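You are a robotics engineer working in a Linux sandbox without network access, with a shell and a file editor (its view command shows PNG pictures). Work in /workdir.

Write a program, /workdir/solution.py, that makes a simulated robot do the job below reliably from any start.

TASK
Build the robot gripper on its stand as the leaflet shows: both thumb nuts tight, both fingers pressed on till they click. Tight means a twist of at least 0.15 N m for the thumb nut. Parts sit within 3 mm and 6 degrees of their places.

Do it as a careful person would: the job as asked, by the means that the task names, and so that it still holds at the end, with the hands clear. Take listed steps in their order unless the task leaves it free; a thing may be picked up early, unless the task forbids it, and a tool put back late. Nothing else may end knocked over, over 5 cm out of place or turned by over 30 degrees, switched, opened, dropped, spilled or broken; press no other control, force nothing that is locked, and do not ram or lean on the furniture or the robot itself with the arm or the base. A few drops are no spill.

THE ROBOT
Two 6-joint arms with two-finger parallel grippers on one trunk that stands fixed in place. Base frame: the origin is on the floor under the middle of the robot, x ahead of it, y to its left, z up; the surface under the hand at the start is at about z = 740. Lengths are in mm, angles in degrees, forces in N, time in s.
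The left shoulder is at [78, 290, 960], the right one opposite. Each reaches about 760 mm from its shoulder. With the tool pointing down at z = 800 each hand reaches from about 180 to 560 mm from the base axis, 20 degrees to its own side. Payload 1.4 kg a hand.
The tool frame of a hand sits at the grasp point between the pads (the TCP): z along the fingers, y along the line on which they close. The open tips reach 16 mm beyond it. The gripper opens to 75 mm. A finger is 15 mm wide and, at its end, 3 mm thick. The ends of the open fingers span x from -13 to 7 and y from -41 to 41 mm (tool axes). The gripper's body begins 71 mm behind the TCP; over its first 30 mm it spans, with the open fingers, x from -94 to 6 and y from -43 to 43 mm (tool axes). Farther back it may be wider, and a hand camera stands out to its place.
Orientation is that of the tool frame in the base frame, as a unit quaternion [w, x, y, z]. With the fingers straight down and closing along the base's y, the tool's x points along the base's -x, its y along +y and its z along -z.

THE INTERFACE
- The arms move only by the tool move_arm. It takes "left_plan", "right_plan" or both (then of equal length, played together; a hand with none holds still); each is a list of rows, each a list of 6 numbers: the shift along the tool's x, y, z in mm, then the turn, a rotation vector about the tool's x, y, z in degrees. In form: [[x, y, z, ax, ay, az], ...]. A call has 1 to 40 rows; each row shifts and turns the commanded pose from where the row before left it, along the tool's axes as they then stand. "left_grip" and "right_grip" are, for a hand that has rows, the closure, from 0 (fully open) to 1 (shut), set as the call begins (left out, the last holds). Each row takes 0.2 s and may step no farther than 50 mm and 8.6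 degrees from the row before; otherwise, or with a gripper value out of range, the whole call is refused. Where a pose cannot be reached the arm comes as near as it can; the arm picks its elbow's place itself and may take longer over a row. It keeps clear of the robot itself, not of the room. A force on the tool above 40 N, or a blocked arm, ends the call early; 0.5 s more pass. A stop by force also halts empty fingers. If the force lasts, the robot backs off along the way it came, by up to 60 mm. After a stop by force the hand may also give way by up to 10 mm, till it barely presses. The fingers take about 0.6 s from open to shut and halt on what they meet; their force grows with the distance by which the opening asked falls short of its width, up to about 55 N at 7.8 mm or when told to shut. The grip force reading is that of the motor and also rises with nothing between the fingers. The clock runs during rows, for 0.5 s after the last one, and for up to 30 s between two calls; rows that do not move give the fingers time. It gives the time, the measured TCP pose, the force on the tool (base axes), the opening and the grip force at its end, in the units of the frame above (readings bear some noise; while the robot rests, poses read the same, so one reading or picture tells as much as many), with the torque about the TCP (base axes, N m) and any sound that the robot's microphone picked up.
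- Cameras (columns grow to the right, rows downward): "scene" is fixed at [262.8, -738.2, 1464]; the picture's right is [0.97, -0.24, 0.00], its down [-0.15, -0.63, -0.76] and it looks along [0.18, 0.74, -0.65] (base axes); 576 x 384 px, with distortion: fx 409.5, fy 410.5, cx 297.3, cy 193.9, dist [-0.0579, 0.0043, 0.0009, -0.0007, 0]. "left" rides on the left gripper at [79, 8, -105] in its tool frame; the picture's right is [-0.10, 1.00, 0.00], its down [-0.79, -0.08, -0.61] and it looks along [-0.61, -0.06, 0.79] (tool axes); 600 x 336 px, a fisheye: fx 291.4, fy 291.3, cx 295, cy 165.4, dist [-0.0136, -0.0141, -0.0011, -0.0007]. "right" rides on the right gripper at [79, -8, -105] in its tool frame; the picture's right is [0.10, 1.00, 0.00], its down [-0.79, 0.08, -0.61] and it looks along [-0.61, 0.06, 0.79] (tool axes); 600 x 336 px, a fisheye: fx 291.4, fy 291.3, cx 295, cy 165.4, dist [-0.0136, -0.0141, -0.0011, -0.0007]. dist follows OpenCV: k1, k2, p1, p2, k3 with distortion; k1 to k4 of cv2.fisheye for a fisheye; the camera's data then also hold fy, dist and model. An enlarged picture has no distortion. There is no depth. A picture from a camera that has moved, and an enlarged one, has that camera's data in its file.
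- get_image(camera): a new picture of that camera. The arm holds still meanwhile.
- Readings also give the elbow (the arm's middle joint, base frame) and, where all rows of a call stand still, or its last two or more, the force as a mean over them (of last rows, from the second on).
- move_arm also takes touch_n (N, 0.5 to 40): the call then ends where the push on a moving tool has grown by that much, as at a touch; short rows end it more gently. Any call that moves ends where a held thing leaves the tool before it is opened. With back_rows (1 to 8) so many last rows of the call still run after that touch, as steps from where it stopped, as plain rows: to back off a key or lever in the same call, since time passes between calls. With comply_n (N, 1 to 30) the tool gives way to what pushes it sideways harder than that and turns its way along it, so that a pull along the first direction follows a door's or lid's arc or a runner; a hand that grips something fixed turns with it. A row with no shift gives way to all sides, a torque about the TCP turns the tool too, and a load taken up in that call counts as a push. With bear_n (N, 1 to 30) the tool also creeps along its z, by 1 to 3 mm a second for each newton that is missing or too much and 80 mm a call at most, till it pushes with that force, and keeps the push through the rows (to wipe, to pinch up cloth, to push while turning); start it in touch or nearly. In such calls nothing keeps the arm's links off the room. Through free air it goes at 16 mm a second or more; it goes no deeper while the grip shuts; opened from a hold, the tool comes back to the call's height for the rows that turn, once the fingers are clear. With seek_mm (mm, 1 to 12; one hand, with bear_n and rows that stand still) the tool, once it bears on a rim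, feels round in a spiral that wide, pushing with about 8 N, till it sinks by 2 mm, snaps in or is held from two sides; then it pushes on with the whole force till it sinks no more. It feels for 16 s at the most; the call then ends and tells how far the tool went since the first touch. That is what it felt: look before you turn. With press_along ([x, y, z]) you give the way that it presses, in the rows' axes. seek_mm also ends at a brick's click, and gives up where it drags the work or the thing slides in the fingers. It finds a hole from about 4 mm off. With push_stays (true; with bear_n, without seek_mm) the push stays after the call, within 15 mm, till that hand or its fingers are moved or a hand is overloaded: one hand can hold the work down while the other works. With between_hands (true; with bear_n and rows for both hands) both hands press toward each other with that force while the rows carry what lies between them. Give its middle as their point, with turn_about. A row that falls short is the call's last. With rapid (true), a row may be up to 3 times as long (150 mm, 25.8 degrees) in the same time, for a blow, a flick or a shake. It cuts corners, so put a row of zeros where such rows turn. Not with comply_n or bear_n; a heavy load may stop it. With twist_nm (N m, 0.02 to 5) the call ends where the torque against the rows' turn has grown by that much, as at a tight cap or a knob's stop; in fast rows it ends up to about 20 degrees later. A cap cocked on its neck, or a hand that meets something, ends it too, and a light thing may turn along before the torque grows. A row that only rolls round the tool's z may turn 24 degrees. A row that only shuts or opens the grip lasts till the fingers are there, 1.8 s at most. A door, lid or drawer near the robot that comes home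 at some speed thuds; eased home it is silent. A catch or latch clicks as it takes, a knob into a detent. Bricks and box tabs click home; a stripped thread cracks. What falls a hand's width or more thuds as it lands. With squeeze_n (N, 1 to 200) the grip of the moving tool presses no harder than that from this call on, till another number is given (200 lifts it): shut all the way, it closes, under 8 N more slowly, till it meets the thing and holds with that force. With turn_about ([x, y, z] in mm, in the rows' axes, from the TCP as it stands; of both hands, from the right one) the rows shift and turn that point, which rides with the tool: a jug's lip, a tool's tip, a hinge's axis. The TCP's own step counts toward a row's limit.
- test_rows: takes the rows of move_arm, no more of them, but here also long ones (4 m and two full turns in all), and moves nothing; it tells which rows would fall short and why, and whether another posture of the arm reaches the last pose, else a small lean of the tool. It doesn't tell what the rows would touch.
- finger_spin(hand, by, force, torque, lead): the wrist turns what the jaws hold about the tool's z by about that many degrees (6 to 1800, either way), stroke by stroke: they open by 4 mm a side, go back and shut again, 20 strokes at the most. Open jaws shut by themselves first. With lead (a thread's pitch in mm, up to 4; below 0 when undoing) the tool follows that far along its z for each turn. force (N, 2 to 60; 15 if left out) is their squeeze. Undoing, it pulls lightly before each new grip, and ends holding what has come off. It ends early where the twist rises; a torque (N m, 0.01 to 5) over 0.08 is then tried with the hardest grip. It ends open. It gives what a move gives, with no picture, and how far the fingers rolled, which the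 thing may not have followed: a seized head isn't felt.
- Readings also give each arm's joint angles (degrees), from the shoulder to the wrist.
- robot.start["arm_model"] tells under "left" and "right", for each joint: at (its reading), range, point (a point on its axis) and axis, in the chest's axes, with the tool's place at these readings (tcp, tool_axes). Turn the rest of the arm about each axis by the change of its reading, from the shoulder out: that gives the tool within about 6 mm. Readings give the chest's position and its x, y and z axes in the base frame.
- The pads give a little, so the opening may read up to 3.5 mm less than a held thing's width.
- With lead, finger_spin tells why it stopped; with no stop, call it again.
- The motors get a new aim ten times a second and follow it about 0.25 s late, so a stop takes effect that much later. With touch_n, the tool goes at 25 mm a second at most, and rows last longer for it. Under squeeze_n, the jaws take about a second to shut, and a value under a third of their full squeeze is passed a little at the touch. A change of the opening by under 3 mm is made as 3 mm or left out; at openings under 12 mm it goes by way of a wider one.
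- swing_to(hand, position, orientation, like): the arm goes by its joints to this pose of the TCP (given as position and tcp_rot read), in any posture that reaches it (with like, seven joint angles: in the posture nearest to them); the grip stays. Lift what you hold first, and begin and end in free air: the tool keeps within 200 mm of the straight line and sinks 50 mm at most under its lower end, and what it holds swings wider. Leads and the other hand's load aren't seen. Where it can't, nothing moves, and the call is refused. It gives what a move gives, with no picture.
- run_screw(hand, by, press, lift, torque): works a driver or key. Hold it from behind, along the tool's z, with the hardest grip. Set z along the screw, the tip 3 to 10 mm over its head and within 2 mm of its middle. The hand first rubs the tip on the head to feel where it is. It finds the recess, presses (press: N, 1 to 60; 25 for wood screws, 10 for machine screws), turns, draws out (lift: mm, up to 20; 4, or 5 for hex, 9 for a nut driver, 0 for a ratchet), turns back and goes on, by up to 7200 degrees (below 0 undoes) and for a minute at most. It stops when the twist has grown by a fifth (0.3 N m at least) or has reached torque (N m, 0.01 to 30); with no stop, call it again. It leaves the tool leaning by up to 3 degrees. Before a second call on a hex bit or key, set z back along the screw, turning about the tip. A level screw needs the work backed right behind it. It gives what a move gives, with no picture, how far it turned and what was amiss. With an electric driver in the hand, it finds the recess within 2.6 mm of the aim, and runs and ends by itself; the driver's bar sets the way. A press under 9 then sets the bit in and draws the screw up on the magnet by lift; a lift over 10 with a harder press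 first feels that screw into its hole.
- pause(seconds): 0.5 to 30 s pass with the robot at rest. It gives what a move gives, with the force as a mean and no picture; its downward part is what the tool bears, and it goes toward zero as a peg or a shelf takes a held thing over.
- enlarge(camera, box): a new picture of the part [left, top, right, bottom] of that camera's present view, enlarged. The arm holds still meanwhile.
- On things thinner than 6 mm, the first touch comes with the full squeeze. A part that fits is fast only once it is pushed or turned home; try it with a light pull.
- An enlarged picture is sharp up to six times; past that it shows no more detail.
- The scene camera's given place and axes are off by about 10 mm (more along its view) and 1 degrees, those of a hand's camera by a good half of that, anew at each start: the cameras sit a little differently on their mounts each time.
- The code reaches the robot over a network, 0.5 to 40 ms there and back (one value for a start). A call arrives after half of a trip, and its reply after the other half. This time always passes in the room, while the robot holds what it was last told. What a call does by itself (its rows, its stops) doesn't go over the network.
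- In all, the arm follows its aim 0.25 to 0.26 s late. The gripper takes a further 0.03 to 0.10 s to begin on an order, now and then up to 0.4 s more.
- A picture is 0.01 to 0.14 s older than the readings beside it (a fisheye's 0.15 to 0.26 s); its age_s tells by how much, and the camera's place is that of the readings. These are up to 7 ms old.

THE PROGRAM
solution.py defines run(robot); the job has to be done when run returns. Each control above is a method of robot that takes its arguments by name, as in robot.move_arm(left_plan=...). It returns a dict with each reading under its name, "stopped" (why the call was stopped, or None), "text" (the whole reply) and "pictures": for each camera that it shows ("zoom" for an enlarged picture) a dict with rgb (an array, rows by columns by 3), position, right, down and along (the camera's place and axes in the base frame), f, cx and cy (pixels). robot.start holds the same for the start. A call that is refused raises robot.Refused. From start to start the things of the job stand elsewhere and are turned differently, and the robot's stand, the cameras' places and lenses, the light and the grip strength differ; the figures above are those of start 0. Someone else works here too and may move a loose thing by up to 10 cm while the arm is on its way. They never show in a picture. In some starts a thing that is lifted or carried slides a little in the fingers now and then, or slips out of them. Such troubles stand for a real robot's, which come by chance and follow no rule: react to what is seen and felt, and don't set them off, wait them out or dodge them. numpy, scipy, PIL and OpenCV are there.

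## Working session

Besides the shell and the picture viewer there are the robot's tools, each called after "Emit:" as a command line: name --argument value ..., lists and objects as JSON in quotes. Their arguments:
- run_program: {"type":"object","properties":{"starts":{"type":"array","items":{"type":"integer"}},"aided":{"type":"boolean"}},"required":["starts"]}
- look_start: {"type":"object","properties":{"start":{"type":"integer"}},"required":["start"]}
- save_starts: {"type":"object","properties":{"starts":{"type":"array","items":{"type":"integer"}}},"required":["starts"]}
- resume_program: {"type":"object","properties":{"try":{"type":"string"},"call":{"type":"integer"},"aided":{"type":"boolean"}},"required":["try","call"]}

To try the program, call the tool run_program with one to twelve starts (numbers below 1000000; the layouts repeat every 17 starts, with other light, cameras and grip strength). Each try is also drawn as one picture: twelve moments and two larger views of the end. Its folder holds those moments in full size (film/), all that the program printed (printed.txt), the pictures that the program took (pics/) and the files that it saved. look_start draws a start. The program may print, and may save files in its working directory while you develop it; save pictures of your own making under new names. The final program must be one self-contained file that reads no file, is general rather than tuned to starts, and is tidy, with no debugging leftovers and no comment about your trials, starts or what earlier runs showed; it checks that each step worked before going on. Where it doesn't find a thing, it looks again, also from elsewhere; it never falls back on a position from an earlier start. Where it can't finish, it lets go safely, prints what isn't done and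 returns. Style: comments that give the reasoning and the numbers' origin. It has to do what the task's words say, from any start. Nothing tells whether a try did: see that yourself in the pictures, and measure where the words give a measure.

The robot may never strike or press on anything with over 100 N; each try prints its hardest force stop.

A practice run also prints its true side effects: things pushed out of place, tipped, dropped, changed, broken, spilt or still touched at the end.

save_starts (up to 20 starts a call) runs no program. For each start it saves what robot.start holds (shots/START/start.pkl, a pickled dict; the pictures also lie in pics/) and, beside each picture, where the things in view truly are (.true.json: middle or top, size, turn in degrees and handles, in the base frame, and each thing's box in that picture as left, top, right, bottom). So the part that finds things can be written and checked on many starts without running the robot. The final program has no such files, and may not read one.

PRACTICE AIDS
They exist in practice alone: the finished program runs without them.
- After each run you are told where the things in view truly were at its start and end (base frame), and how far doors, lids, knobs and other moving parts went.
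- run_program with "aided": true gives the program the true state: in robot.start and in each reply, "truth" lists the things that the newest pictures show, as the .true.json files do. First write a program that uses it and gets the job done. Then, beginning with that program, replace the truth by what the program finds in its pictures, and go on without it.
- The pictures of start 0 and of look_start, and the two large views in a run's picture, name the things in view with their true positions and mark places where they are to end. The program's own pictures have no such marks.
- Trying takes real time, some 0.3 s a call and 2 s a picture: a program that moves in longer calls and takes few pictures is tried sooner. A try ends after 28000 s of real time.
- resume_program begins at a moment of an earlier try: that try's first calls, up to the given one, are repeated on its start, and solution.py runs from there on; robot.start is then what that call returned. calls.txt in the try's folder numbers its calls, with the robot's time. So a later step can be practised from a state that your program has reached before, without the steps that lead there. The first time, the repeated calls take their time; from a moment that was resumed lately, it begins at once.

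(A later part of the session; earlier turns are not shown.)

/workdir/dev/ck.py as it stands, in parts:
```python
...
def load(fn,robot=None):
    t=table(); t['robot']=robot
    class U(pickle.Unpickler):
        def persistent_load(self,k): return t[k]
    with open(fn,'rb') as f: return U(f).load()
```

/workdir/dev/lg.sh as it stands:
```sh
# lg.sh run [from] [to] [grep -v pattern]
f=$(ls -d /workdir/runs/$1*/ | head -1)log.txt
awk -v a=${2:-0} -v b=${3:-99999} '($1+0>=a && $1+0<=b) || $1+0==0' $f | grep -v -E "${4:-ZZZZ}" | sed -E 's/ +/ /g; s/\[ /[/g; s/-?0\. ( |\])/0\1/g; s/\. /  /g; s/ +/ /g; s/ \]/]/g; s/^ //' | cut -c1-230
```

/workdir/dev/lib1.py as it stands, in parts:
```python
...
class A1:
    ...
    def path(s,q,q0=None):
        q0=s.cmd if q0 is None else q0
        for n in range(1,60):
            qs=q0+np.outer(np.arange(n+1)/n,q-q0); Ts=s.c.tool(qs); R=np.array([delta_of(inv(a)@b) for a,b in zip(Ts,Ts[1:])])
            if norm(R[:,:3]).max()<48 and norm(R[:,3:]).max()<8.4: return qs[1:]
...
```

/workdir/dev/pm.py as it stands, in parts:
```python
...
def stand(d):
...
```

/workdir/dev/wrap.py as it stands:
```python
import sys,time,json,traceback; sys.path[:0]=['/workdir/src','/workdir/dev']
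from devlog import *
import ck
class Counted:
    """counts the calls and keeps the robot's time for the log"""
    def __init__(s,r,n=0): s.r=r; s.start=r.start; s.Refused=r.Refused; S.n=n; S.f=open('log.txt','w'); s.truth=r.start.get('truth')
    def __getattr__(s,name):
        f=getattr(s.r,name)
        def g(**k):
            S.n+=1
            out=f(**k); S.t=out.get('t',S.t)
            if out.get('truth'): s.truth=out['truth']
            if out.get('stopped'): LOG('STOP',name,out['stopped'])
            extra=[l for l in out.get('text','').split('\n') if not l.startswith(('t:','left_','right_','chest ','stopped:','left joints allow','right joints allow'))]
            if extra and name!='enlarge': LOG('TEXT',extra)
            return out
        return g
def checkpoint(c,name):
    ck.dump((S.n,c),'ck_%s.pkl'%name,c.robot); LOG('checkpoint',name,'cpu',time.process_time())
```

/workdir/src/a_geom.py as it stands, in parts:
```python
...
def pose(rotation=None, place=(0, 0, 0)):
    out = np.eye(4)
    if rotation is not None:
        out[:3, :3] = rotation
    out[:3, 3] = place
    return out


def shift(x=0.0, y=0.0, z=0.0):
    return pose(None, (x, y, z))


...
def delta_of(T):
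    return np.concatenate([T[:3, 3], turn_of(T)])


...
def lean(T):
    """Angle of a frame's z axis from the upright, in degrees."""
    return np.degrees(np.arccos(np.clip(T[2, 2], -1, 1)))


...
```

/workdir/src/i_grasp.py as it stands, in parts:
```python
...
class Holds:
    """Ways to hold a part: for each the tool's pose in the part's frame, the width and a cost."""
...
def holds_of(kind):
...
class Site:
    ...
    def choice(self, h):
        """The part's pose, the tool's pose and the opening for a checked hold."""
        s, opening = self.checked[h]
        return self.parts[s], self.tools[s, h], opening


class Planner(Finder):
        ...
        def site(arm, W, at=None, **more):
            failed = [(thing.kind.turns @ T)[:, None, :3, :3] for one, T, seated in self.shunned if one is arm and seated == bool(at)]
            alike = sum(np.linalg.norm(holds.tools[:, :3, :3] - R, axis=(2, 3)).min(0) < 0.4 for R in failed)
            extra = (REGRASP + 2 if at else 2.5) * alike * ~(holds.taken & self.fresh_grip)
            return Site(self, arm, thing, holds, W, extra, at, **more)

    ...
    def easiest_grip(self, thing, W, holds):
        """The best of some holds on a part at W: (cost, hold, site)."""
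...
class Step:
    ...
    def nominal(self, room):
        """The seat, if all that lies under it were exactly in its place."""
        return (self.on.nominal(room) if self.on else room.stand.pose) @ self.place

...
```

```bash
cd /workdir; cat src/i_grasp.py
```

```text
from h_find import *


# ----------------------------------------------------------------------------------------------
# Choosing grips: which arm takes a part how, and whether it has to set it down on the way.
# ----------------------------------------------------------------------------------------------

STANDOFF = 55.0  # the hand stops this far short of a part, to look at it
REGRASP = 7.0  # what setting a part down and taking it anew costs, on the scale of the grips' costs
# Turns of a hand out of true that the closing jaws make good: one jaw raised, more lean, another heading.
SKEWS = np.array(list(product((0, -8, 8, -16, 16), (0, -3.3, 3.3), (0, -10, 10, -20, 20, -28, 28))), float)
LOOSE = RACK, FINGER, PAD, MAST, CAMERA  # these have play in their seats, and give way to a light touch
CAPS = PAD, CAMERA  # these slip over the tip of a tall part, which a push would rock


class Stuck(Halt):
    """There is no way on from here that the planner knows."""


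class Holds:
    """Ways to hold a part: for each the tool's pose in the part's frame, the width and a cost."""

    def __init__(self, found, taken=False):
        self.found = found
        self.tools, self.widths, self.costs = (np.array(v, float) for v in zip(*found))
        self.corners = np.array([hand_corners(w + 10) for w in self.widths])
        self.taken = np.arange(len(found)) >= len(found) - taken  # the last one may be the grip that a hand has now


def own_depth(model, T, width):
    """How far a hand at T, in a part's frame, keeps off that part; its body has to keep 4 mm more."""
    inside = apply(inv(T), model.skin())
    return min(hand_depth(inside, width).min(), BODY_BULK.depth(inside).min() - 4)


@lru_cache(maxsize=None)
def holds_of(kind):
    found = []
    for axis, width, point, cost in kind.grips:
        for y in (axis, -axis):
            for angle in range(0, 360, 10):
                z = turn(angle * y) @ np.roll(axis, 1)
                R = np.c_[np.cross(y, z), y, z]
                T = pose(R, point - R @ PINCH)
                found.append((T, width, cost))
                # Where the part lies too low for that, the jaws take less of it and keep 2.5 mm off the table.
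                for rest in kind.rests:
                    rise = 2.5 - apply(rest @ T, hand_corners(width))[:, 2].min()
                    if 0.7 < rise < 7.5 and abs(rest[2, :3] @ y) < 0.1 and rest[2, :3] @ z < -0.5:
                        found.append((shift(*rise * rest[2, :3]) @ T, width, cost + 0.2 * rise))
    # The jaws have to close on the right place even if the hand comes 2 mm too far.
    return Holds([(T, width, cost) for T, width, cost in found if own_depth(kind.model, T @ shift(0, 0, 2), width) > -0.6])


def skewed(tools, skews):
    """Rows of tool poses, each row turned about the jaws' tips by one of the skews."""
    tips = tools @ np.r_[PINCH, 1]
    facing = spin(2, np.degrees(np.arctan2(-tools[..., 0, 1], tools[..., 1, 1])))
    roll, pitch, yaw = (spin(k, skews[:, k, None]) for k in range(3))
    R = facing @ yaw @ roll @ pitch @ np.swapaxes(facing, -1, -2) @ tools[..., :3, :3]
    return poses(R, tips[..., :3] - R @ PINCH)


class Site:
    """A pose at which an arm is to take or leave a part, with a cost for each hold. The costs come
    from the reach alone at first; check() adds what the surroundings allow."""

    def __init__(self, room, arm, thing, holds, W, extra=0.0, step=None, skews=SKEWS[:1]):
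        self.room, self.arm, self.thing, self.holds, self.step = room, arm, thing, holds, step
        self.parts, self.checked = np.tile(W @ thing.kind.turns, (len(skews), 1, 1)), {}
        skews = np.repeat(skews, len(thing.kind.turns), 0)
        self.skewed = np.hypot(skews[:, 0], skews[:, 2])
        self.tools = self.parts[:, None] @ holds.tools
        if skews.any():
            self.tools = skewed(self.tools, skews)
        floor = (holds.corners @ self.tools[..., 2, :3, None])[..., 0].min(-1) + self.tools[..., 2, 3] - room.table
        rise = np.clip(2.2 - floor, 0, 3.0 * skews.any())
        self.tools[..., 2, 3] += rise
        floor += rise
        usable = (self.tools[..., 2, 2] < -0.15) & (floor > np.where(holds.taken, -10, 1.8))
        tools = self.tools[usable]
        raised, backed = shift(0, 0, step.clear + 8 if step else 30) @ tools, tools @ shift(0, 0, -STANDOFF)
        q = [arm.chain.joints(T) for T in ([tools, raised] if step else [tools, raised, backed])]
        margin = np.min([arm.margin(angles) for angles in q], 0)
        margin += 2.5 * np.broadcast_to(holds.taken, usable.shape)[usable]
        leaning = np.degrees(np.arccos(np.clip(-tools[:, 2, 2], -1, 1)))
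        # The camera sees best from 20 to 60 degrees above a part; from straight above the jaws hide its foot.
        view = np.degrees(np.arcsin(unit(tools[:, :3, :3] @ (arm.mount()[:3, 3] - PINCH))[:, 2]))
        cost = (leaning / 45) ** 2 + (np.maximum(16 - margin, 0) / 7) ** 2 + np.maximum(4 - floor[usable], 0) / 2
        cost += np.maximum(np.abs(view - 40) - 22, 0) / (7 if step else 25) + np.maximum(5 - view, 0) / 4
        if step:
            # A nearly stretched arm makes poor small moves.
            cost += (np.maximum(arm.chain.crank + 32 - q[0][:, 2], 0) / 7) ** 2
            cost += (np.maximum(view - 60, 0) / 8) ** 2 * (thing.kind in CAPS)
        self.table = np.full(usable.shape, np.inf)
        self.table[usable] = np.where(margin > 4, cost, np.inf)
        self.table += (self.skewed[:, None] / 8) ** 1.5 + rise + extra
        self.costs = self.table.min(0)

    def check(self, h):
        """Settle the cost of a hold, and the best of the part's equal turns for it."""
        room, width, best = self.room, self.holds.widths[h], (np.inf, None, None)
        least = 0.3 if self.holds.taken[h] else 2.0
        for s in np.argsort(self.table[:, h]):
            if self.table[s, h] >= best[0]:
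                break
            T = self.tools[s, h]
            if self.step:
                way = [shift(0, 0, up) @ T for up in np.arange(self.step.drop(self.holds.tools[h], width), self.step.clear + 8, 15)]
            else:
                way = [T, T @ shift(0, 0, -0.4 * STANDOFF), T @ shift(0, 0, -STANDOFF), shift(0, 0, 15) @ T]
            shut = min([room.hand_gap(W, width, [self.thing], floor=False) for W in way[:None if self.step else 1]], default=0.0)
            for spare, dearer in ((12, 0), (7, 0.7)) if self.step else ((22, 0), (11, 1.0)):
                opening, gap = min(width + spare + self.skewed[s] / 2, OPEN), shut
                if self.skewed[s]:
                    gap = min(gap, own_depth(self.thing.model, inv(self.parts[s]) @ T, opening))
                for W in way:
                    if gap >= least:
                        gap = min(gap, room.hand_gap(W, opening, [self.thing], floor=False))
                cost = self.table[s, h] + dearer + (max(7 - gap, 0) / 3) ** 2
                if gap >= least and cost < best[0] and room.link_gap(self.arm, self.arm.chain.joints(T)) > 8:
                    best = min(best, (cost + self.blind(s, T), s, opening), key=lambda b: b[0])
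        self.costs[h], self.checked[h] = best[0], best[1:]

    def blind(self, s, T):
        """The cost of what other things hide of the part from the hand's camera."""
        skin, up = self.thing.model.skin(), shift(0, 0, self.step.rim + 3 if self.step else 0)
        marks = apply(up @ self.parts[s], skin[::len(skin) // 24])
        eyes = [(up @ T @ shift(0, 0, -back) @ self.arm.mount())[:3, 3] for back in ((0,) if self.step else (0, STANDOFF))]
        return 12 * np.mean([self.room.hidden(eye, marks, [self.thing]).mean() ** 2 for eye in eyes])

    def choice(self, h):
        """The part's pose, the tool's pose and the opening for a checked hold."""
        s, opening = self.checked[h]
        return self.parts[s], self.tools[s, h], opening


class Planner(Finder):
    def __init__(self, robot):
        super().__init__(robot)
        self.placed = {}  # the part that each finished step has put in
        self.shunned = []  # grips that have failed in this step: (arm, tool's pose in the part, whether at the seat)
        self.fresh_grip = False  # whether the grip that a hand has now is yet to fail

    def free_spots(self, thing):
        """The roomiest place in each of five strips of the table, from right to left."""
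        spots = []
        for middle in (-280, -130, 0, 130, 280):
            grid = np.array([(x, middle + y, self.table + 8) for x in range(240, 481, 20) for y in range(-60, 61, 20)])
            room = np.min([bulk_of(t.model).depth(apply(inv(t.pose), grid)) - (50 if t is self.stand else 0)
                           for t in self.standing([thing])] + [wall.depth(grid) - 40 for wall in self.walls], 0)
            score = np.minimum(room, thing.model.radius + 60) - 0.1 * norm(grid[:, :2] - [340, middle])
            if room[score.argmax()] > 0.3 * thing.model.radius + 15:
                spots.append(grid[score.argmax()] - [0, 0, 8])
        return spots

    def stopovers(self, thing):
        """Poses in which a part could be set down, with what each costs beyond a plain regrasp."""
        kind, found = thing.kind, []
        for spot in self.free_spots(thing):
            for k, rest in enumerate(kind.rests):
                upright = abs(rest[2, 2]) > 0.99
                for angle in range(0, (kind.period or 1) if upright else 360, 30):
                    W = pose(rot_z(angle)) @ rest
                    W = shift(*spot) @ shift(*-apply(W, kind.model.middle)[:2]) @ W
                    if self.part_gap(kind.model, W, [thing], floor=False) > 15:
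                        cost = (k > (kind is FINGER)) + 2.0 * (kind is BOARD) + max(300 - spot[0], 0) / 40
                        found.append((W, cost))
        return found

    def plan(self, thing, step=None):
        """The next leg of the cheapest way to bring a part to its seat, or with no step to a free spot:
        (hold, site), where it is to be taken or, if it is in hand, left. Holds like the shunned ones cost more."""
        holds, holder = holds_of(thing.kind), self.holder(thing)
        if holder:
            holds = Holds(holds.found + [(inv(holder.held[1]), holder.span, 0.0)], taken=True)
        own = np.array([np.where(holds.taken, np.inf, holds.costs)] * 2)

        def site(arm, W, at=None, **more):
            failed = [(thing.kind.turns @ T)[:, None, :3, :3] for one, T, seated in self.shunned if one is arm and seated == bool(at)]
            alike = sum(np.linalg.norm(holds.tools[:, :3, :3] - R, axis=(2, 3)).min(0) < 0.4 for R in failed)
            extra = (REGRASP + 2 if at else 2.5) * alike * ~(holds.taken & self.fresh_grip)
            return Site(self, arm, thing, holds, W, extra, at, **more)

        starts = None if holder else [site(arm, thing.pose) for arm in self.arms]
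        cost, sites = np.inf, [[], []]
        if step:
            sites = [[site(arm, step.seat(self), step)] for arm in self.arms]
            cost, path = self.cheapest(holder, starts, sites, np.zeros(1), own)
        if cost > REGRASP + 4:
            stops = self.stopovers(thing)
            sites = [known + [Site(self, arm, thing, holds, *s) for s in stops] for arm, known in zip(self.arms, sites)]
            final = np.r_[0, np.full(len(stops), np.inf)] if step else np.zeros(len(stops))
            cost, path = self.cheapest(holder, starts, sites, final, own)
            if cost > 2 * REGRASP + 12 and not holder and (thing.kind.period or lean(thing.pose) > 20):
                starts = [site(arm, thing.pose, skews=SKEWS) for arm in self.arms]
                cost, path = self.cheapest(holder, starts, sites, final, own)
        if cost == np.inf:
            raise Stuck("no grip brings the %s to its place" % thing.kind.name)
        LOG('plan', thing, cost, [(s.arm.side[0], 'seat' if s.step else s.choice(h)[0][:2, 3].round(), int(holds.widths[h]), round(180 - lean(s.choice(h)[1])), s.costs[h]) + (('skew', s.skewed[s.checked[h][0]]) if s.skewed[s.checked[h][0]] else ()) for h, s in path])  # dev
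        S.path = path  # dev
        return path[0]

    def cheapest(self, holder, starts, sites, final, own):
        """Shortest path over sites and holds. sites lists the same poses for each arm, and final is 0
        for those where the path may end. The sites on the best path are checked until it stands."""
        between = np.array([[site.costs for site in row] for row in sites]).reshape(2, len(final), own.shape[1])
        for _ in range(3000 if len(final) else 0):
            # With n regrasps left: the cost to come for a part left at each site, and for one in hand.
            onward, ahead = [final], [(between + final[:, None]).min(1)]
            for _ in range(3 if final.max() > 0 else 0):
                onward.append(np.minimum(final, (between + (own + ahead[-1])[:, None]).min((0, 2)) + REGRASP))
                ahead.append((between + onward[-1][:, None]).min(1))
            if holder:
                total = np.full(own.shape, np.inf)
                total[self.arms.index(holder), -1] = ahead[-1][self.arms.index(holder), -1]
            else:
                total = np.array([site.costs for site in starts]) + own + ahead[-1]
            if total.min() == np.inf:
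                break
            a, h = np.unravel_index(total.argmin(), total.shape)
            path = [] if holder else [(a, None, h)]
            for n in reversed(range(len(onward))):
                m = (between[a, :, h] + onward[n]).argmin()
                path.append((a, m, h))
                if final[m] == 0:
                    break
                a, h = np.unravel_index((between[:, m] + own + ahead[n - 1]).argmin(), own.shape)
                path.append((a, m, h))
            legs = [(h, starts[a] if m is None else sites[a][m]) for a, m, h in path]
            if all(h in site.checked for h, site in legs):
                return total.min(), legs
            for (a, m, h), (_, site) in zip(path, legs):
                if h not in site.checked:
                    site.check(h)
                    if m is not None:
                        between[a, m, h] = site.costs[h]
        return np.inf, None

    def easiest_grip(self, thing, W, holds):
        """The best of some holds on a part at W: (cost, hold, site)."""
        best = np.inf, None, None
        for arm in self.arms:
            site = Site(self, arm, thing, holds, W)
            for h in np.argsort(site.costs + holds.costs):
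                if site.costs[h] + holds.costs[h] >= best[0]:
                    break
                site.check(h)
                best = min(best, (site.costs[h] + holds.costs[h], h, site), key=lambda b: b[0])
        return best

    def walled_in(self):
        """Loose parts by the stand that the growing gripper would shut off before their turn."""
        found, things, placed = [], self.things, self.placed
        self.things, self.placed = [t for t in things if t.built or not t.kind], dict(placed)
        for step in (s for s in STEPS if s not in placed):
            near = [t for t in things if t.kind is step.kind and not t.built and norm(t.middle() - self.stand.middle()) < 170]
            found += [t for t in near if t not in found and self.easiest_grip(t, t.pose, holds_of(t.kind))[0] > 6]
            self.placed[step] = Thing(step.kind, step.seat(self))
            self.things.append(self.placed[step])
        self.things, self.placed = things, placed
        return found


# ----------------------------------------------------------------------------------------------
# The leaflet's steps.
# ----------------------------------------------------------------------------------------------

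class Step:
    """Put a part at a place in the stand's frame, or in the frame of the part from an earlier step.

    rim: the height over the seat at which the part meets its guide; play: how far off it may be there.
    clear: the height from which it is lowered straight. flush: it is as wide as what it sits on."""

    def __init__(self, kind, place, rim, play, clear=0.0, flush=False, on=None, thread=0.0):
        self.kind, self.place, self.rim, self.play, self.flush, self.on = kind, place, rim, play, flush, on
        self.clear, self.thread, self.click = max(clear, rim + 10), thread, kind is FINGER
        self.socket = np.array([0, -10.15 * self.click, 0])  # where the part is best pushed

    def seat(self, room):
        return (room.placed[self.on].pose if self.on else room.stand.pose) @ self.place

    def nominal(self, room):
        """The seat, if all that lies under it were exactly in its place."""
        return (self.on.nominal(room) if self.on else room.stand.pose) @ self.place

    def drop(self, hold, width):
        """The part is let go 2 mm under this height, to slide home by itself: a cap, and a flush part
        in jaws that reach below it. 0 for a part that is pushed home."""
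        if self.flush:
            return max(0.0, 2.0 - apply(hold, hand_corners(width))[:, 2].min())
        return 4.0 if self.kind in CAPS else 0.0

    def past(self, drop):
        """Under this height a part is surely in its guide."""
        return max(drop + 1.5, self.rim - (3 if self.kind in CAPS else 4))


HALF = pose(rot_z(180))
MOTOR_STEP = Step(MOTOR, shift(0, 0, 37.6), 10, 0.5, clear=25)
DECK_STEP = Step(DECK, shift(0, 0, 79.9), 35.4, 1.2, flush=True)
RACK_STEPS = [Step(RACK, T @ shift(-16, -17.5, 85.9), 10.6, 0.6, clear=32) for T in (np.eye(4), HALF)]
FINGER_STEPS = [Step(FINGER, shift(-5.5, 9.55, 21.5), 12.5, 1.0, on=step) for step in RACK_STEPS]
PAD_STEPS = [Step(PAD, shift(0, 8.46, 43.6), 22.4, 0.7, on=step) for step in FINGER_STEPS]
MAST_STEP = Step(MAST, shift(0, -58, 30.2), 14, 0.7)
STEPS = [MOTOR_STEP,
         Step(CAPACITOR, shift(32, 0, 37.6), 7.8, 0.5, clear=45),
         Step(BOARD, shift(-32, 0, 37.6), 10.7, 0.5, clear=45),
         Step(SHELL, shift(0, 0, 33.9), 3.7, 1.3, clear=92),
         DECK_STEP,
         Step(PINION, shift(0, 0, 48.3), 9.7, 1.0, on=MOTOR_STEP),
         *RACK_STEPS,
         Step(COVER, shift(0, 0, 96.5), 23.4, 1.0, flush=True),
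         *[Step(NUT, shift(x, 0, 108.3), 7, 1.0, thread=6.0) for x in STUDS],
         *FINGER_STEPS,
         *PAD_STEPS,
         MAST_STEP,
         Step(CAMERA, shift(0, 0, 51), 9, 1.0, on=MAST_STEP)]
```

```bash
cd /workdir; ls runs/042_start103; sh dev/lg.sh 042_start103 0 99999 'nudge|gate|blob|review|observe|guesses|resought|stroke' | grep -E "SEATED|FINAL|rack off" | tail -20; echo; sh dev/lg.sh 042_start110 0 99999 'nudge|gate|blob|review|observe|guesses|resought|stroke' | grep -E "SEATED|FINAL|rack off" | tail -16; cat src/d_shapes.py
```

```text
calls.txt
ck_0.pkl
ck_1.pkl
ck_10.pkl
ck_11.pkl
ck_12.pkl
ck_13.pkl
ck_14.pkl
ck_15.pkl
ck_16.pkl
ck_17.pkl
ck_2.pkl
ck_3.pkl
ck_4.pkl
ck_5.pkl
ck_6.pkl
ck_7.pkl
ck_8.pkl
ck_9.pkl
ck_found.pkl
data.pkl
film
film.png
k
log.txt
pics
printed.txt
solution.py
182 262.9 SEATED driver board [0.52 0.35 -0.18 3.68 -0.05 0.34] 0.67
211 295.7 SEATED shell [-1.06 -0.04 1.26 -0.18 2.58 0] 0.60
259 350.7 SEATED deck [0.69 -0.4 0.39 0.09 -0.24 0.33] 0.74
288 400.8 SEATED pinion [0.24 0.46 0.08 -0.37 0.21 0] 0.56
331 451.0 SEATED rack [-0.05 0.84 0.09 0 -0.07 -0.01] 0.51
363 484.7 SEATED rack [0.6 -0.55 0.02 -0.04 0.5 -0.2] 0.48
400 526.0 SEATED cover [1.07 -0.19 0.46 -0.07 0.32 0.1] 0.78
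436 570.3 SEATED thumb nut [0.1 0.42 0.03 0.34 0.67 0] 0.62
519 713.6 SEATED thumb nut [0.93 0.64 0.12 0.34 0.19 0] 0.54
603 866.0 rack off by [0 0.93 0]
608 870.1 SEATED finger [0.51 -2.49 0.31 0.42 -0.06 -0.64] 0.80
613 879.6 SEATED finger [-0.29 -0.85 0.65 0.15 -0.67 -1.41] 0.72
677 982.6 rack off by [0 0.15 0]
682 986.6 SEATED finger [0.28 0.98 0.37 0.88 0.39 -0.19] 0.64
775 1112.3 SEATED finger pad [0.32 0.17 0.32 0.34 -0.44 -0.53] 0.62
808 1151.4 SEATED finger pad [0.05 -0.45 0.4 -0.75 0.25 0.84] 0.59
841 1192.0 SEATED mast [-0.01 0.27 -0.87 -0 0.86 0.23] 0.70
866 1221.0 SEATED camera [0.68 -0.24 -0.23 -0.18 -0.43 0.07] 0.63
871 1228.8 FINAL [0 1.11 0] [0.44 0.79 0.25 0.83 -0.59 -0.45] [-0.29 -0.86 0 -0.1 0.01 -1.4]
876 1234.2 FINAL [0 0.18 0] [0.38 0.43 0.07 0.57 -0.63 -0.33] [0.26 0.99 0.02 0 0 -0.19]

310 429.0 SEATED pinion [-0.39 1.19 0.12 0.22 0.06 0] 0.63
351 469.9 SEATED rack [0.22 0.45 0.12 0.14 -0.22 0.01] 0.58
421 554.1 SEATED rack [-0.83 0.28 0.01 -0.24 0.87 -0.17] 0.59
456 591.1 SEATED cover [-0.07 -0.37 -0.64 -0.42 0.02 -0.1] 0.80
500 635.8 SEATED thumb nut [-0.29 -0.78 0.59 0.04 1.42 0] 0.64
607 814.2 SEATED thumb nut [0.51 -0.75 -0.02 0.27 0.25 0] 0.57
714 1014.2 rack off by [0 -0.63 0]
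719 1018.4 SEATED finger [-0.34 -0.41 -0.1 -0.01 -0.03 -0.04] 0.70
753 1058.6 rack off by [0 -0.16 0]
758 1062.8 SEATED finger [0.54 1.36 0.19 0.91 0.34 -1.89] 0.70
792 1099.0 SEATED finger pad [0.24 0.39 0.43 1.43 0.08 -0.46] 0.63
836 1153.6 SEATED finger pad [-0.3 -0.2 0.33 -2.67 -1.14 -1.21] 0.62
881 1201.0 SEATED mast [0.62 -0.22 -0.26 0.09 -0.31 1.32] 0.66
906 1229.8 SEATED camera [-0.72 0.52 -0.36 -0.26 -0.14 -0.27] 0.60
911 1237.2 FINAL [0 -0.63 0] [0.42 0.58 -0.01 0.57 -0.7 -1.11] [-0.35 -0.41 0.02 -0 0 -0.04]
916 1242.7 FINAL [0 -0.3 0] [-0.03 0.36 0.03 -0.13 0.05 0.72] [0.5 1.38 0.05 0.11 0.01 -1.89]
from c_chain import *
from functools import lru_cache


# ----------------------------------------------------------------------------------------------
# The kit. All sizes are in mm and were measured by fitting these shapes to enlarged pictures.
# A part's frame has its origin in the middle of its underside, as it sits in the finished gripper.
# The stand's frame: x to the robot's right, y away from the robot, z up.
# ----------------------------------------------------------------------------------------------

STUDS = (-61.0, 61.0)
FEET = 2.0  # the stand's plate, and with it its frame, lies this high over the table

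STAND = Model(
    [block(74.8, 44.8, (0, 5.8), "navy"), Rod(0, 0, 25.5, 5.8, 27, "steel"),
     block(71.9, 27.9, (27, 33.9), "steel"), block(68.4, 24.45, (33.9, 36.1), "steel"),
     block(68.4, 24.45, (36.1, 37.6), "steel", taper=1.6),
     Rod(0, 0, 19, 37.6, 47.6, "steel"), Rod(32, 0, 10.85, 37.6, 45.4, "black"),
     block((-36.17, -27.83), 20.4, (37.6, 48.3), "black"),
     block(11.55, (-69.55, -46.45), (30.2, 44.2), "steel"), block(11.55, (-69.55, -25), (26.45, 30.2), "steel")]
    + [Rod(x, y, 4.7, 5.8, 9.1, "steel") for x in (-64, 64) for y in (-35, 35)]
    + [rod for x in STUDS for rod in (Rod(x, 0, 2.91, 37.6, 102.7, "steel"), Rod(x, 0, 2.91, 102.7, 113.9, "bright"),
                                      Rod(x, 0, 2.91, 113.9, 115.3, "bright", top=1.95))],
    [Rod(0, 0, 15.5, 37.6, 47.6), Rod(32, 0, 8.5, 37.6, 45.4), block((-33.55, -30.45), 17.6, (37.6, 48.3)),
     block(7.8, (-65.8, -50.2), (30.2, 44.2))])

# The wooden holder of board and mast, with the board's slot at its origin; the cover's wooden rest.
HOLDER = Model([block((-20.4, 70.5), 26.2, (0, 5), "wood"), block(6.8, 24.3, (5, 17.6), "wood"),
                block((37.9, 64.1), 13.1, (5, 17.6), "wood")])
REST = Model([block(55, 25, (0, 4), "wood", drawn=False)]
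             + [block(x, 25, (4, 18), "wood", drawn=False) for x in ((-55, -45), (45, 55))])

# The leaflet: an A3 card that leans back by 30 degrees over a foot. Its origin is at its lower edge.
EASEL = Hull([(x, y, z) for x in (-210, 210) for y, z in ((0, 0), (0, 3), (148, 260), (185, 0))])


class Kind:
    """A kind of part.

    period: it looks and fits the same after this turn about its z axis (0: it is round).
    grips: (axis on which the jaws close, width, point between their tips, how poor a hold it is).
    rests: the ways it can lie on the table, as rotations.
    key: the tint by which it stands out in a picture; "grey" ones do so only by their edges.
    """

    def __init__(self, name, count, key, model, period, grips, rests, pattern=None):
        self.name, self.count, self.key, self.model, self.period, self.grips = name, count, key, model, period, grips
        self.mass = 0.02
        self.members = [(self, model, np.eye(4))]  # what is found when this shape is
        self.pattern = pattern or period or 360.0  # the turn after which its picture repeats
        self.turns = np.array([pose(rot_z(a)) for a in np.arange(0, 360, period or 15.0)])
        self.rests = [pose(R, (0, 0, -(model.skin() @ R.T)[:, 2].min())) for R in rests]


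X, Y, Z = np.eye(3)
UP, OVER = np.eye(3), rot_x(180)

MOTOR = Kind("motor", 1, "black", Model(
    [Rod(0, 0, 15, 0, 30.6, "steel"), Rod(0, 0, 15, 30.6, 42.3, "black"), Rod(0, 0, 3, 42.3, 56.8, "steel"),
     Rod(0, 0, 3, 56.8, 58, "steel", top=2)]),
    0, [(Y, 30, (0, 0, 31), 0), (Y, 30, (0, 0, 23), 1)], [UP, rot_y(90)])

CAPACITOR = Kind("capacitor", 1, "blue", Model([Rod(0, 0, 8, 0, 29.6, "blue"), Rod(0, 0, 6.5, 29, 29.7, "bright")]),
                 0, [(Y, 16, (0, 0, 21), 0), (Y, 16, (0, 0, 25), 2)], [UP, rot_y(90), OVER])

BOARD = Kind("driver board", 1, "green", Model([block(1.05, 17, (0, 36), "green"), block(3.95, 9, (15.6, 30.4), "black")]),
             180, [(X, 8, (0, 0, 25), 0), (X, 8, (0, 0, 30), 1), (Y, 34, (0, 0, 27), 1)], [rot_y(90), rot_y(90) @ rot_y(10)])

SHELL = Kind("shell", 1, "grey", Model([block(72, 28, (0, 46), "cream")], [block(69, 25, (-1, 47))]),
             180, [(Y, 56, (0, 0, 34), 0), (Y, 56, (-20, 0, 36), 2), (Y, 56, (20, 0, 36), 2), (Z, 46, (0, 16, 23), 3),
                   (X, 3, (70.5, 0, 36), 4), (X, 3, (-70.5, 0, 36), 4)],
             [UP, rot_x(90)])

DECK = Kind("deck", 1, "grey", Model(
    [block(72, 28, (0, 6), "slate"), block(72, (24.7, 28), (6, 16.6), "slate"), block(72, (-28, -24.7), (6, 16.6), "slate"),
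     block((24, 72), 10.9, (6, 16.6), "slate"), block((-72, -24), 10.9, (6, 16.6), "slate")],
    [Rod(x, 0, 3.55, 0, 16.6) for x in STUDS] + [Rod(0, 0, 4.9, 0, 6)]),
    180, [(Y, 56, (0, 0, 11.5), 0), (Z, 16.6, (0, 22, 8.3), 3), (Z, 16.6, (0, -22, 8.3), 3)],
    [UP, OVER, rot_x(90)])

PINION = Kind("pinion", 1, "brass", Model(
    [Rod(0, 0, 11.1, 0, 9, "brass"), Rod(0, 0, 7, 9, 20, "brass")]
    + [Hull(apply(pose(rot_z(a)), [(r, s * w, z) for r, w in ((10.8, 1.27), (13.75, 0.6)) for s in (-1, 1) for z in (0, 9)]),
            "brass") for a in range(0, 360, 18)], [Rod(0, 0, 3.33, 0, 20)]),
    0, [(Y, 14, (0, 0, 19.5), 0), (Y, 14, (0, 0, 21.5), 2)], [UP, OVER, rot_y(90), rot_y(110)], pattern=18.0)

RACK = Kind("rack", 2, "grey", Model(
    [block(41, (-6.25, 3.8), (0, 10), "steel"), block((-13.5, 2.5), (-4.5, 3.3), (10, 22), "steel"),
     block((-11.4, 0.4), (-4.5, 3.3), (22, 32.8), "steel"), block((-11.4, 0.4), (-4.5, 3.3), (32.8, 34), "steel", taper=1.2)]
    + [Hull([(x + s * w, y, z) for y, w in ((3.5, 1.5), (6.4, 0.5)) for s in (-1, 1) for z in (0, 10)], "steel")
       for x in -35 + 3.92 * np.arange(20)]),
    360, [(Y, 8, (-5.5, -0.6, 21), 0), (X, 16, (-5.5, -0.6, 20.5), 0.5), (Y, 8, (-5.5, -0.6, 28), 1), (Z, 10, (12, -1, 5), 3)],
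    [UP, rot_x(90), rot_x(-95)])

COVER = Kind("cover", 1, "grey", Model(
    [block(72, 28, (0, 5.8), "steel")],
    [Rod(x, 0, 3.6, 0, 5.8) for x in STUDS] + [Rod(0, 0, 8.4, 0, 5.8), block((1, 51), (13.2, 23.6), (0, 5.8)),
                                               block((-51, -1), (-23.6, -13.2), (0, 5.8))]),
    180, [(Y, 56, (0, 0, 4), 0), (Z, 5.8, (-14, 20, 2.9), 3), (Z, 5.8, (14, -20, 2.9), 3)],
    [UP, OVER])

NUT = Kind("thumb nut", 2, "brass", Model([Rod(0, 0, 7, 0, 7, "brass"), Rod(0, 0, 10.9, 7, 18, "brass")], [Rod(0, 0, 3.28, 0, 18)]),
           0, [(Y, 22, (0, 0, 12), 0)], [UP, OVER, rot_y(90), rot_y(60)])

FINGER = Kind("finger", 2, "orange", Model(
    [block(8.93, 17.85, (0, 17.3), "orange"), block(4.46, (0.47, 16.45), (17.3, 64.5), "orange"),
     block(4.46, (0.47, 16.45), (64.5, 66), "orange", taper=1.45)],
    [block(6.3, (-14.5, -5.8), (0, 13))]),
    360, [(Y, 16, (0, 8.5, 34), 0), (Y, 16, (0, 8.5, 50), 1), (Y, 36, (0, 0, 11), 1), (X, 9, (0, 8.5, 50), 1),
          (X, 9, (0, 8.5, 32), 1), (X, 18, (0, 0, 11), 0), (Z, 66, (0, 8.5, 33), 3), (Y, 16, (0, 8.5, 60), 3)],
    [rot_y(95.3), rot_y(-95.3), UP, rot_x(-91.7), rot_x(111)])

SLEEVE = np.vstack([block(7.8, 11.35, (0, 22.8)).corners, block(8.4, 9.9, (2.5, 21)).corners])  # with its ribs
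PAD = Kind("finger pad", 2, "black", Model(
    [Hull(SLEEVE, "black", smooth=True), pebble(7.95, 11.35, (22.6, 25.7), 1.1, "black")], [block(5.1, 8.6, (0, 22.8))]),
    180, [(X, 16, (0, 0, 16), 0), (Y, 23, (0, 0, 16), 0.5), (X, 16, (0, 0, 13), 1), (Y, 23, (0, 0, 13), 1.5)],
    [UP, OVER, rot_y(90), rot_x(90)])

MAST = Kind("mast", 1, "grey", Model([block(7, 7, (0, 58.5), "steel"), block(7, 7, (58.5, 60), "steel", taper=1.5)]),
            90, [(Y, 14, (0, 0, 48), 0), (Y, 14, (0, 0, 54), 1), (Y, 14, (0, 0, 36), 1)], [UP, rot_y(90)])

CAMERA = Kind("camera", 1, "black", Model(
    [block(21, 11.9, (0, 8.9), "black"), block(20.75, 11.5, (8.9, 23.6), "black")]
    + [Rod(x, 0, 6.05, 23.6, 25.6, "bright") for x in (-12, 12)],
    [block(7.6, 7.6, (0, 8.9))] + [Rod(x, 0, 4.35, 25.4, 25.6) for x in (-12, 12)]),
    180, [(Y, 24, (0, 0, 14), 0), (X, 42, (0, 0, 14), 0), (Y, 24, (0, 0, 11.5), 1), (X, 42, (0, 0, 11.5), 1)],
    [UP, OVER, rot_x(90), rot_y(90)])

# Masses in kg, from the arm's sag under the heavier parts; the others weigh too little to matter.
MOTOR.mass, SHELL.mass, DECK.mass, COVER.mass = 0.12, 0.06, 0.18, 0.11

KINDS = [MOTOR, CAPACITOR, BOARD, SHELL, DECK, PINION, RACK, COVER, NUT, FINGER, PAD, MAST, CAMERA]

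# Board, mast and cover are laid out on wooden fixtures, and are looked for together with these.
HELD_UP = [(BOARD, BOARD.model, shift(0, 0, 5.7)), (MAST, MAST.model, shift(51, 0, 5.7))]
FULL_HOLDER = Kind("holder", 0, "wood", Model(HOLDER.pieces + [
    Hull(apply(T, piece.corners), piece.tint) for _, model, T in HELD_UP for piece in model.pieces]), 360, [], [UP])
FULL_HOLDER.members = HELD_UP + [(None, HOLDER, np.eye(4))]
FULL_REST = Kind("rest", 0, "grey", COVER.model, 180, [], [])
FULL_REST.rests, FULL_REST.members = [shift(0, 0, 18)], [(COVER, COVER.model, np.eye(4)), (None, REST, shift(0, 0, -18))]

HOLDER_SET, REST_SET = {HOLDER, BOARD.model, MAST.model}, {REST, COVER.model}

# How the kit is laid out: the fingers lie on a side and all else stands upright.
LAID_OUT = [(kind, kind.rests[:2 if kind is FINGER else 1]) for kind in KINDS + [FULL_HOLDER, FULL_REST]
            if kind not in (BOARD, MAST, COVER)]
ANY_WAY = ([(kind, kind.rests) for kind in KINDS + [FULL_HOLDER, FULL_REST]]
           + [(BOARD, [shift(0, 0, 5.7)]), (MAST, [shift(0, 0, 5.7)])])


# ----------------------------------------------------------------------------------------------
# The robot's hand, in the tool frame, measured in the same way from the other hand's camera.
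# ----------------------------------------------------------------------------------------------

OPEN = 75.0
PINCH = np.array([0.5, 0.0, 9.0])  # the middle of the jaws' last 14 mm, where they hold a small part

# Sections through a jaw: z, the x of its slanted back edge, its inner face at front and back, its
# outer face. The last three count from the tips' inner faces.
JAW_SECTIONS = [(16, -5.45, 0, -0.3, 2.8), (-10.7, -30, 1.88, 0.94, 7.5), (-47, -60.9, 4.43, 2.69, 22.8),
                (-53, -94, 4.8, 2.5, 23), (-60, -94, 4.8, 2.5, 23)]


def jaw_pieces(width, sides=(-1, 1)):
    rings = [[(6.5, front, z), (back, rear, z), (6.5, outer, z), (back, outer, z)]
             for z, back, front, rear, outer in JAW_SECTIONS]
    return [Hull([(x, s * (width / 2 + y), z) for x, y, z in a + b], "jaw", drawn=k < 2)
            for s in sides for k, (a, b) in enumerate(zip(rings, rings[1:]))]


ONE_JAW = Model(jaw_pieces(0, sides=(1,)))
PALM = Model([block((-88, 2), 45, (-76, -54), drawn=False), block((-90, -15), 29, (-200, -76), drawn=False)])
CAMERA_BOOM = Model([block((70, 104), 25, (-131, -96)), block((-15, 70), 12, (-118, -102))])


@lru_cache(maxsize=64)
def hand_model(width):
    """The hand as a picture shows it, at an opening in mm."""
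    return Model(jaw_pieces(width) + PALM.pieces)
```

```bash
cd /workdir; sh dev/rs.sh runs/042_start103 17 17; cat dev/cfg.json; cat dev/rs.sh
```

```text
{"resume":"/workdir/runs/runs/042_start103/ck_17.pkl","until":17}
# usage: rs.sh run ckname until  -> sets cfg, prints the call number
cd /workdir; echo "{\"resume\":\"/workdir/runs/$1/ck_$2.pkl\",\"until\":$3}" > dev/cfg.json; grep "checkpoint $2 " runs/$1/log.txtgrep: runs/runs/042_start103/log.txt: No such file or directory
```

```bash
cd /workdir; cat > dev/tilt.py <<'E'
import sys; sys.path[:0]=['/workdir/dev','/workdir/src']
from wrap import *
from l_main import *
import ck
for run in sys.argv[1:]:
  for k in (12,13,14,15,16,17):
    try: n,c=ck.load('/workdir/runs/%s/ck_%d.pkl'%(run,k),None)
    except Exception as e: print(e); continue
    out=[]
    for s in RACK_STEPS+FINGER_STEPS+PAD_STEPS:
        st=[x for x in c.placed if x.kind is s.kind and np.allclose(x.place,s.place) and (x.on is None or np.allclose(x.on.place,s.on.place) and (x.on.on is None or np.allclose(x.on.on.place,s.on.on.place)))]
        if st:
            d=delta_of(inv(s.nominal(c))@c.placed[st[0]].pose); out.append('%s %s'%(s.kind.name[-4:],d[[1,3]].round(1)))
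    print(run,k,' | '.join(out))
E
python dev/tilt.py 042_start103 042_start110; cat dev/ck.py
```

```text
042_start103 12 rack [-0.4 -0.9] | rack [-0.6  0. ] | nger [-0.6 -0.9]
042_start103 13 rack [-0.4 -0.9] | rack [-0.2 -0.4] | nger [-0.6 -0.9] | nger [-0.3 -0.4]
042_start103 14 rack [-0.3 -4.2] | rack [-0.2 -0.4] | nger [ 0.8 -4.2] | nger [-0.3 -0.4] |  pad [ 4.3 -0.1]
042_start103 15 rack [-0.3 -4.2] | rack [-0.6 -1. ] | nger [ 0.8 -4.2] | nger [-0.5 -1. ] |  pad [ 4.3 -0.1] |  pad [ 0.2 -1. ]
042_start103 16 rack [-0.3 -4.2] | rack [-0.6 -1. ] | nger [ 0.8 -4.2] | nger [-0.5 -1. ] |  pad [ 4.3 -0.1] |  pad [ 0.2 -1. ]
042_start103 17 rack [-0.3 -4.2] | rack [-0.6 -1. ] | nger [ 0.8 -4.2] | nger [-0.5 -1. ] |  pad [ 4.3 -0.1] |  pad [ 0.2 -1. ]
042_start110 12 rack [0.4 0.1] | rack [0.8 0. ] | nger [-0.   0.1]
042_start110 13 rack [0.4 0.1] | rack [ 0.8 -0.5] | nger [-0.   0.1] | nger [ 0.5 -0.5]
042_start110 14 rack [-0.7 -4.1] | rack [ 0.8 -0.5] | nger [ 0.5 -4.1] | nger [ 0.5 -0.5] |  pad [3.9 0.7]
042_start110 15 rack [-0.7 -4.1] | rack [ 1.  -0.9] | nger [ 0.5 -4.1] | nger [ 0.7 -0.9] |  pad [3.9 0.7] |  pad [ 1.7 -0.9]
042_start110 16 rack [-0.7 -4.1] | rack [ 1.  -0.9] | nger [ 0.5 -4.1] | nger [ 0.7 -0.9] |  pad [3.9 0.7] |  pad [ 1.7 -0.9]
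042_start110 17 rack [-0.7 -4.1] | rack [ 1.  -0.9] | nger [ 0.5 -4.1] | nger [ 0.7 -0.9] |  pad [3.9 0.7] |  pad [ 1.7 -0.9]
"""pickling that keeps the identity of module-level kinds and models"""
import pickle, sys
def table():
    import d_shapes as D
    t={}
    for n,v in vars(D).items():
        if isinstance(v,D.Kind) and n.isupper(): t[n]=v; t.setdefault(n+'.model',v.model)
        elif isinstance(v,D.Model) and n.isupper(): t[n]=v
    G=sys.modules.get('i_grasp')
    for k,st in enumerate(G.STEPS if G else ()): t['step%d'%k]=st
    return t
def dump(obj,fn,robot=None):
    import d_shapes as D
    ids={id(v):k for k,v in reversed(list(table().items()))}
    class P(pickle.Pickler):
        def persistent_id(self,o):
            if robot is not None and o is robot: return 'robot'
            return ids.get(id(o))
    with open(fn,'wb') as f: P(f).dump(obj)
def load(fn,robot=None):
    t=table(); t['robot']=robot
    class U(pickle.Unpickler):
        def persistent_load(self,k): return t[k]
    with open(fn,'rb') as f: return U(f).load()
```

```bash
cd /workdir; python -c "
from PIL import Image
im=Image.open('runs/042_start103/film.png'); w,h=im.size
im.crop((0,600,w,h)).resize((w*3//2,(h-600)*3//2),Image.LANCZOS).save('tmp/m.png')"; ls runs/042_start103/film
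```

```text
00_0s.png
01_47s.png
02_84s.png
03_130s.png
04_197s.png
05_283s.png
06_446s.png
07_623s.png
08_812s.png
09_954s.png
10_1120s.png
11_1243s.png
```

View /workdir/tmp/m.png

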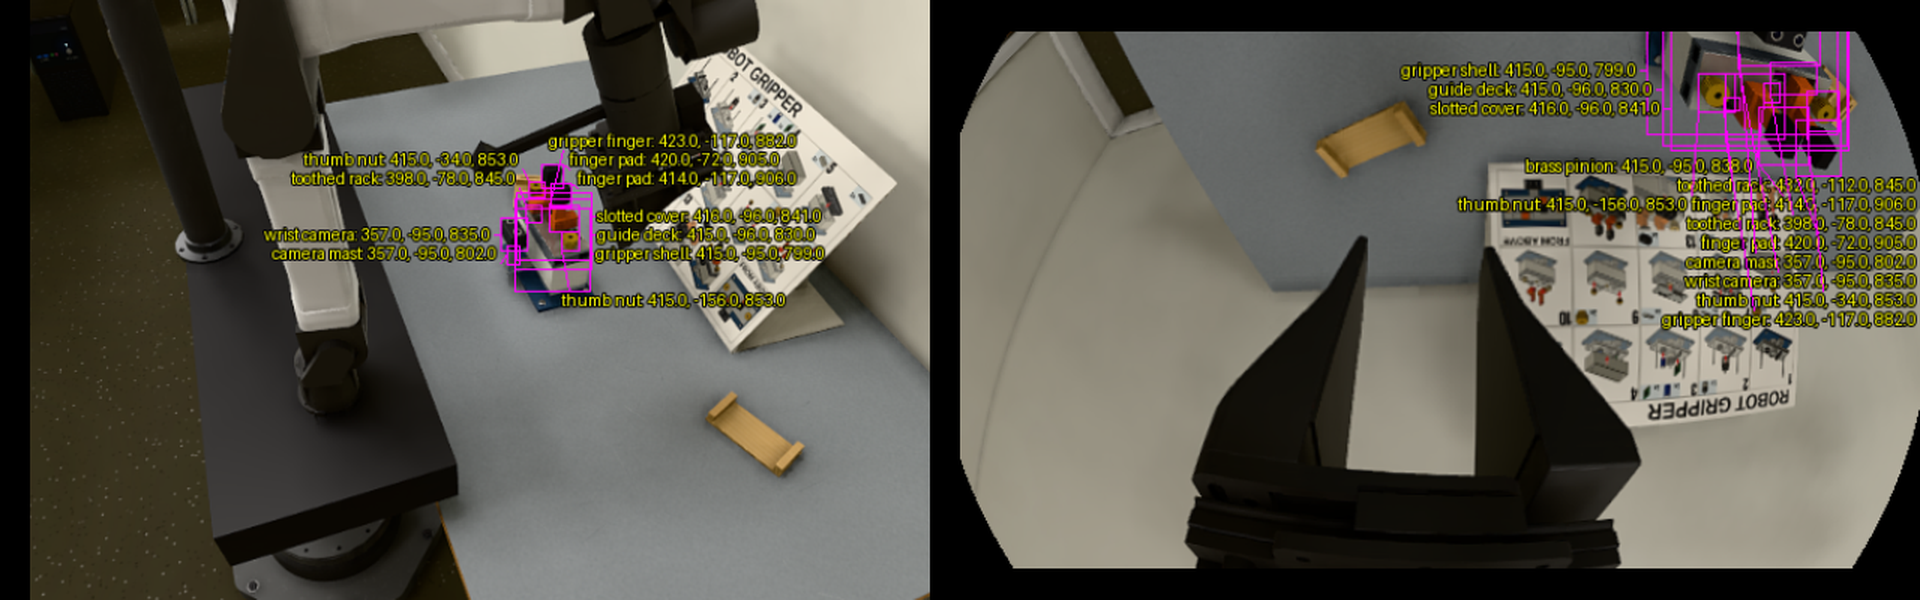

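```bash
cd /workdir; cat > dev/righttest.py <<'E'
import sys; sys.path[:0]=['/workdir/dev','/workdir/src']
from wrap import *
from l_main import *
import ck, time
n,c=ck.load('/workdir/runs/042_start110/ck_17.pkl',None)
c.__class__=Builder
c.things=[t for t in c.things if t.built or t is c.stand]
y0=c.stand.pose[1,3]; x0=c.stand.pose[0,3]
for s in RACK_STEPS+FINGER_STEPS+PAD_STEPS: c.placed[s].pose=s.nominal(c)
for x,y in ((x0,-100),(x0,-50),(x0,0),(x0,50),(x0,100)):
    D=shift(x-c.stand.pose[0,3],y-c.stand.pose[1,3],0)
    for t in c.things: t.pose=D@t.pose
    for fs,ps in zip(FINGER_STEPS,PAD_STEPS):
        pad,f=c.placed[ps],c.placed[fs]
        out=[]
        for name,t,hs in (('padY',pad,Holds([h for h in holds_of(PAD).found if abs(h[0][1,1])>0.9])),('padX',pad,Holds([h for h in holds_of(PAD).found if abs(h[0][1,1])<0.9])),('fing',f,holds_of(FINGER))):
            t0=time.time(); cost,h,site=c.easiest_grip(t,t.pose,hs)
            out.append('%s %.1f %s'%(name,cost,'' if site is None else (site.arm.side[0],int(hs.widths[h]),round(180-lean(site.choice(h)[1])))))
        print(x.round(),y,' | '.join(out))
E
python dev/righttest.py; python - <<'E'
import json,glob
for k in range(17):
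    f=glob.glob('/workdir/shots/%d/pics/*scene.true.json'%k)
    if f:
        d=json.load(open(f[0]))
        print(k,[ (t.get('middle'),t.get('turn')) for t in (d if isinstance(d,list) else d.get('things',[])) if 'stand' in t.get('name','')])
E
```

```text
417.0 -100 padY 2.6 ('r', 23, 20) | padX 1.9 ('r', 16, 20) | fing 20.4 ('r', 18, 80)
417.0 -100 padY 2.5 ('r', 23, 20) | padX 1.7 ('r', 16, 10) | fing inf 
417.0 -50 padY 2.6 ('r', 23, 20) | padX 1.9 ('r', 16, 20) | fing 20.3 ('r', 18, 80)
417.0 -50 padY 2.5 ('r', 23, 20) | padX 1.9 ('r', 16, 20) | fing 23.5 ('r', 36, 80)
417.0 0 padY 2.6 ('l', 23, 20) | padX 1.9 ('l', 16, 20) | fing 20.3 ('r', 18, 80)
417.0 0 padY 2.5 ('r', 23, 20) | padX 1.9 ('r', 16, 20) | fing 22.6 ('r', 36, 80)
417.0 50 padY 2.6 ('l', 23, 20) | padX 1.9 ('l', 16, 20) | fing 20.3 ('r', 18, 80)
417.0 50 padY 2.6 ('l', 23, 20) | padX 1.9 ('l', 16, 20) | fing 22.3 ('r', 36, 80)
417.0 100 padY 2.6 ('l', 23, 10) | padX 1.9 ('l', 16, 10) | fing 20.3 ('r', 18, 80)
417.0 100 padY 2.6 ('l', 23, 20) | padX 1.8 ('l', 16, 10) | fing 22.3 ('r', 36, 80)
0 []
1 []
2 []
3 []
4 []
5 []
6 []
7 []
8 []
9 []
10 []
11 []
12 []
13 []
14 []
15 []
16 []
```

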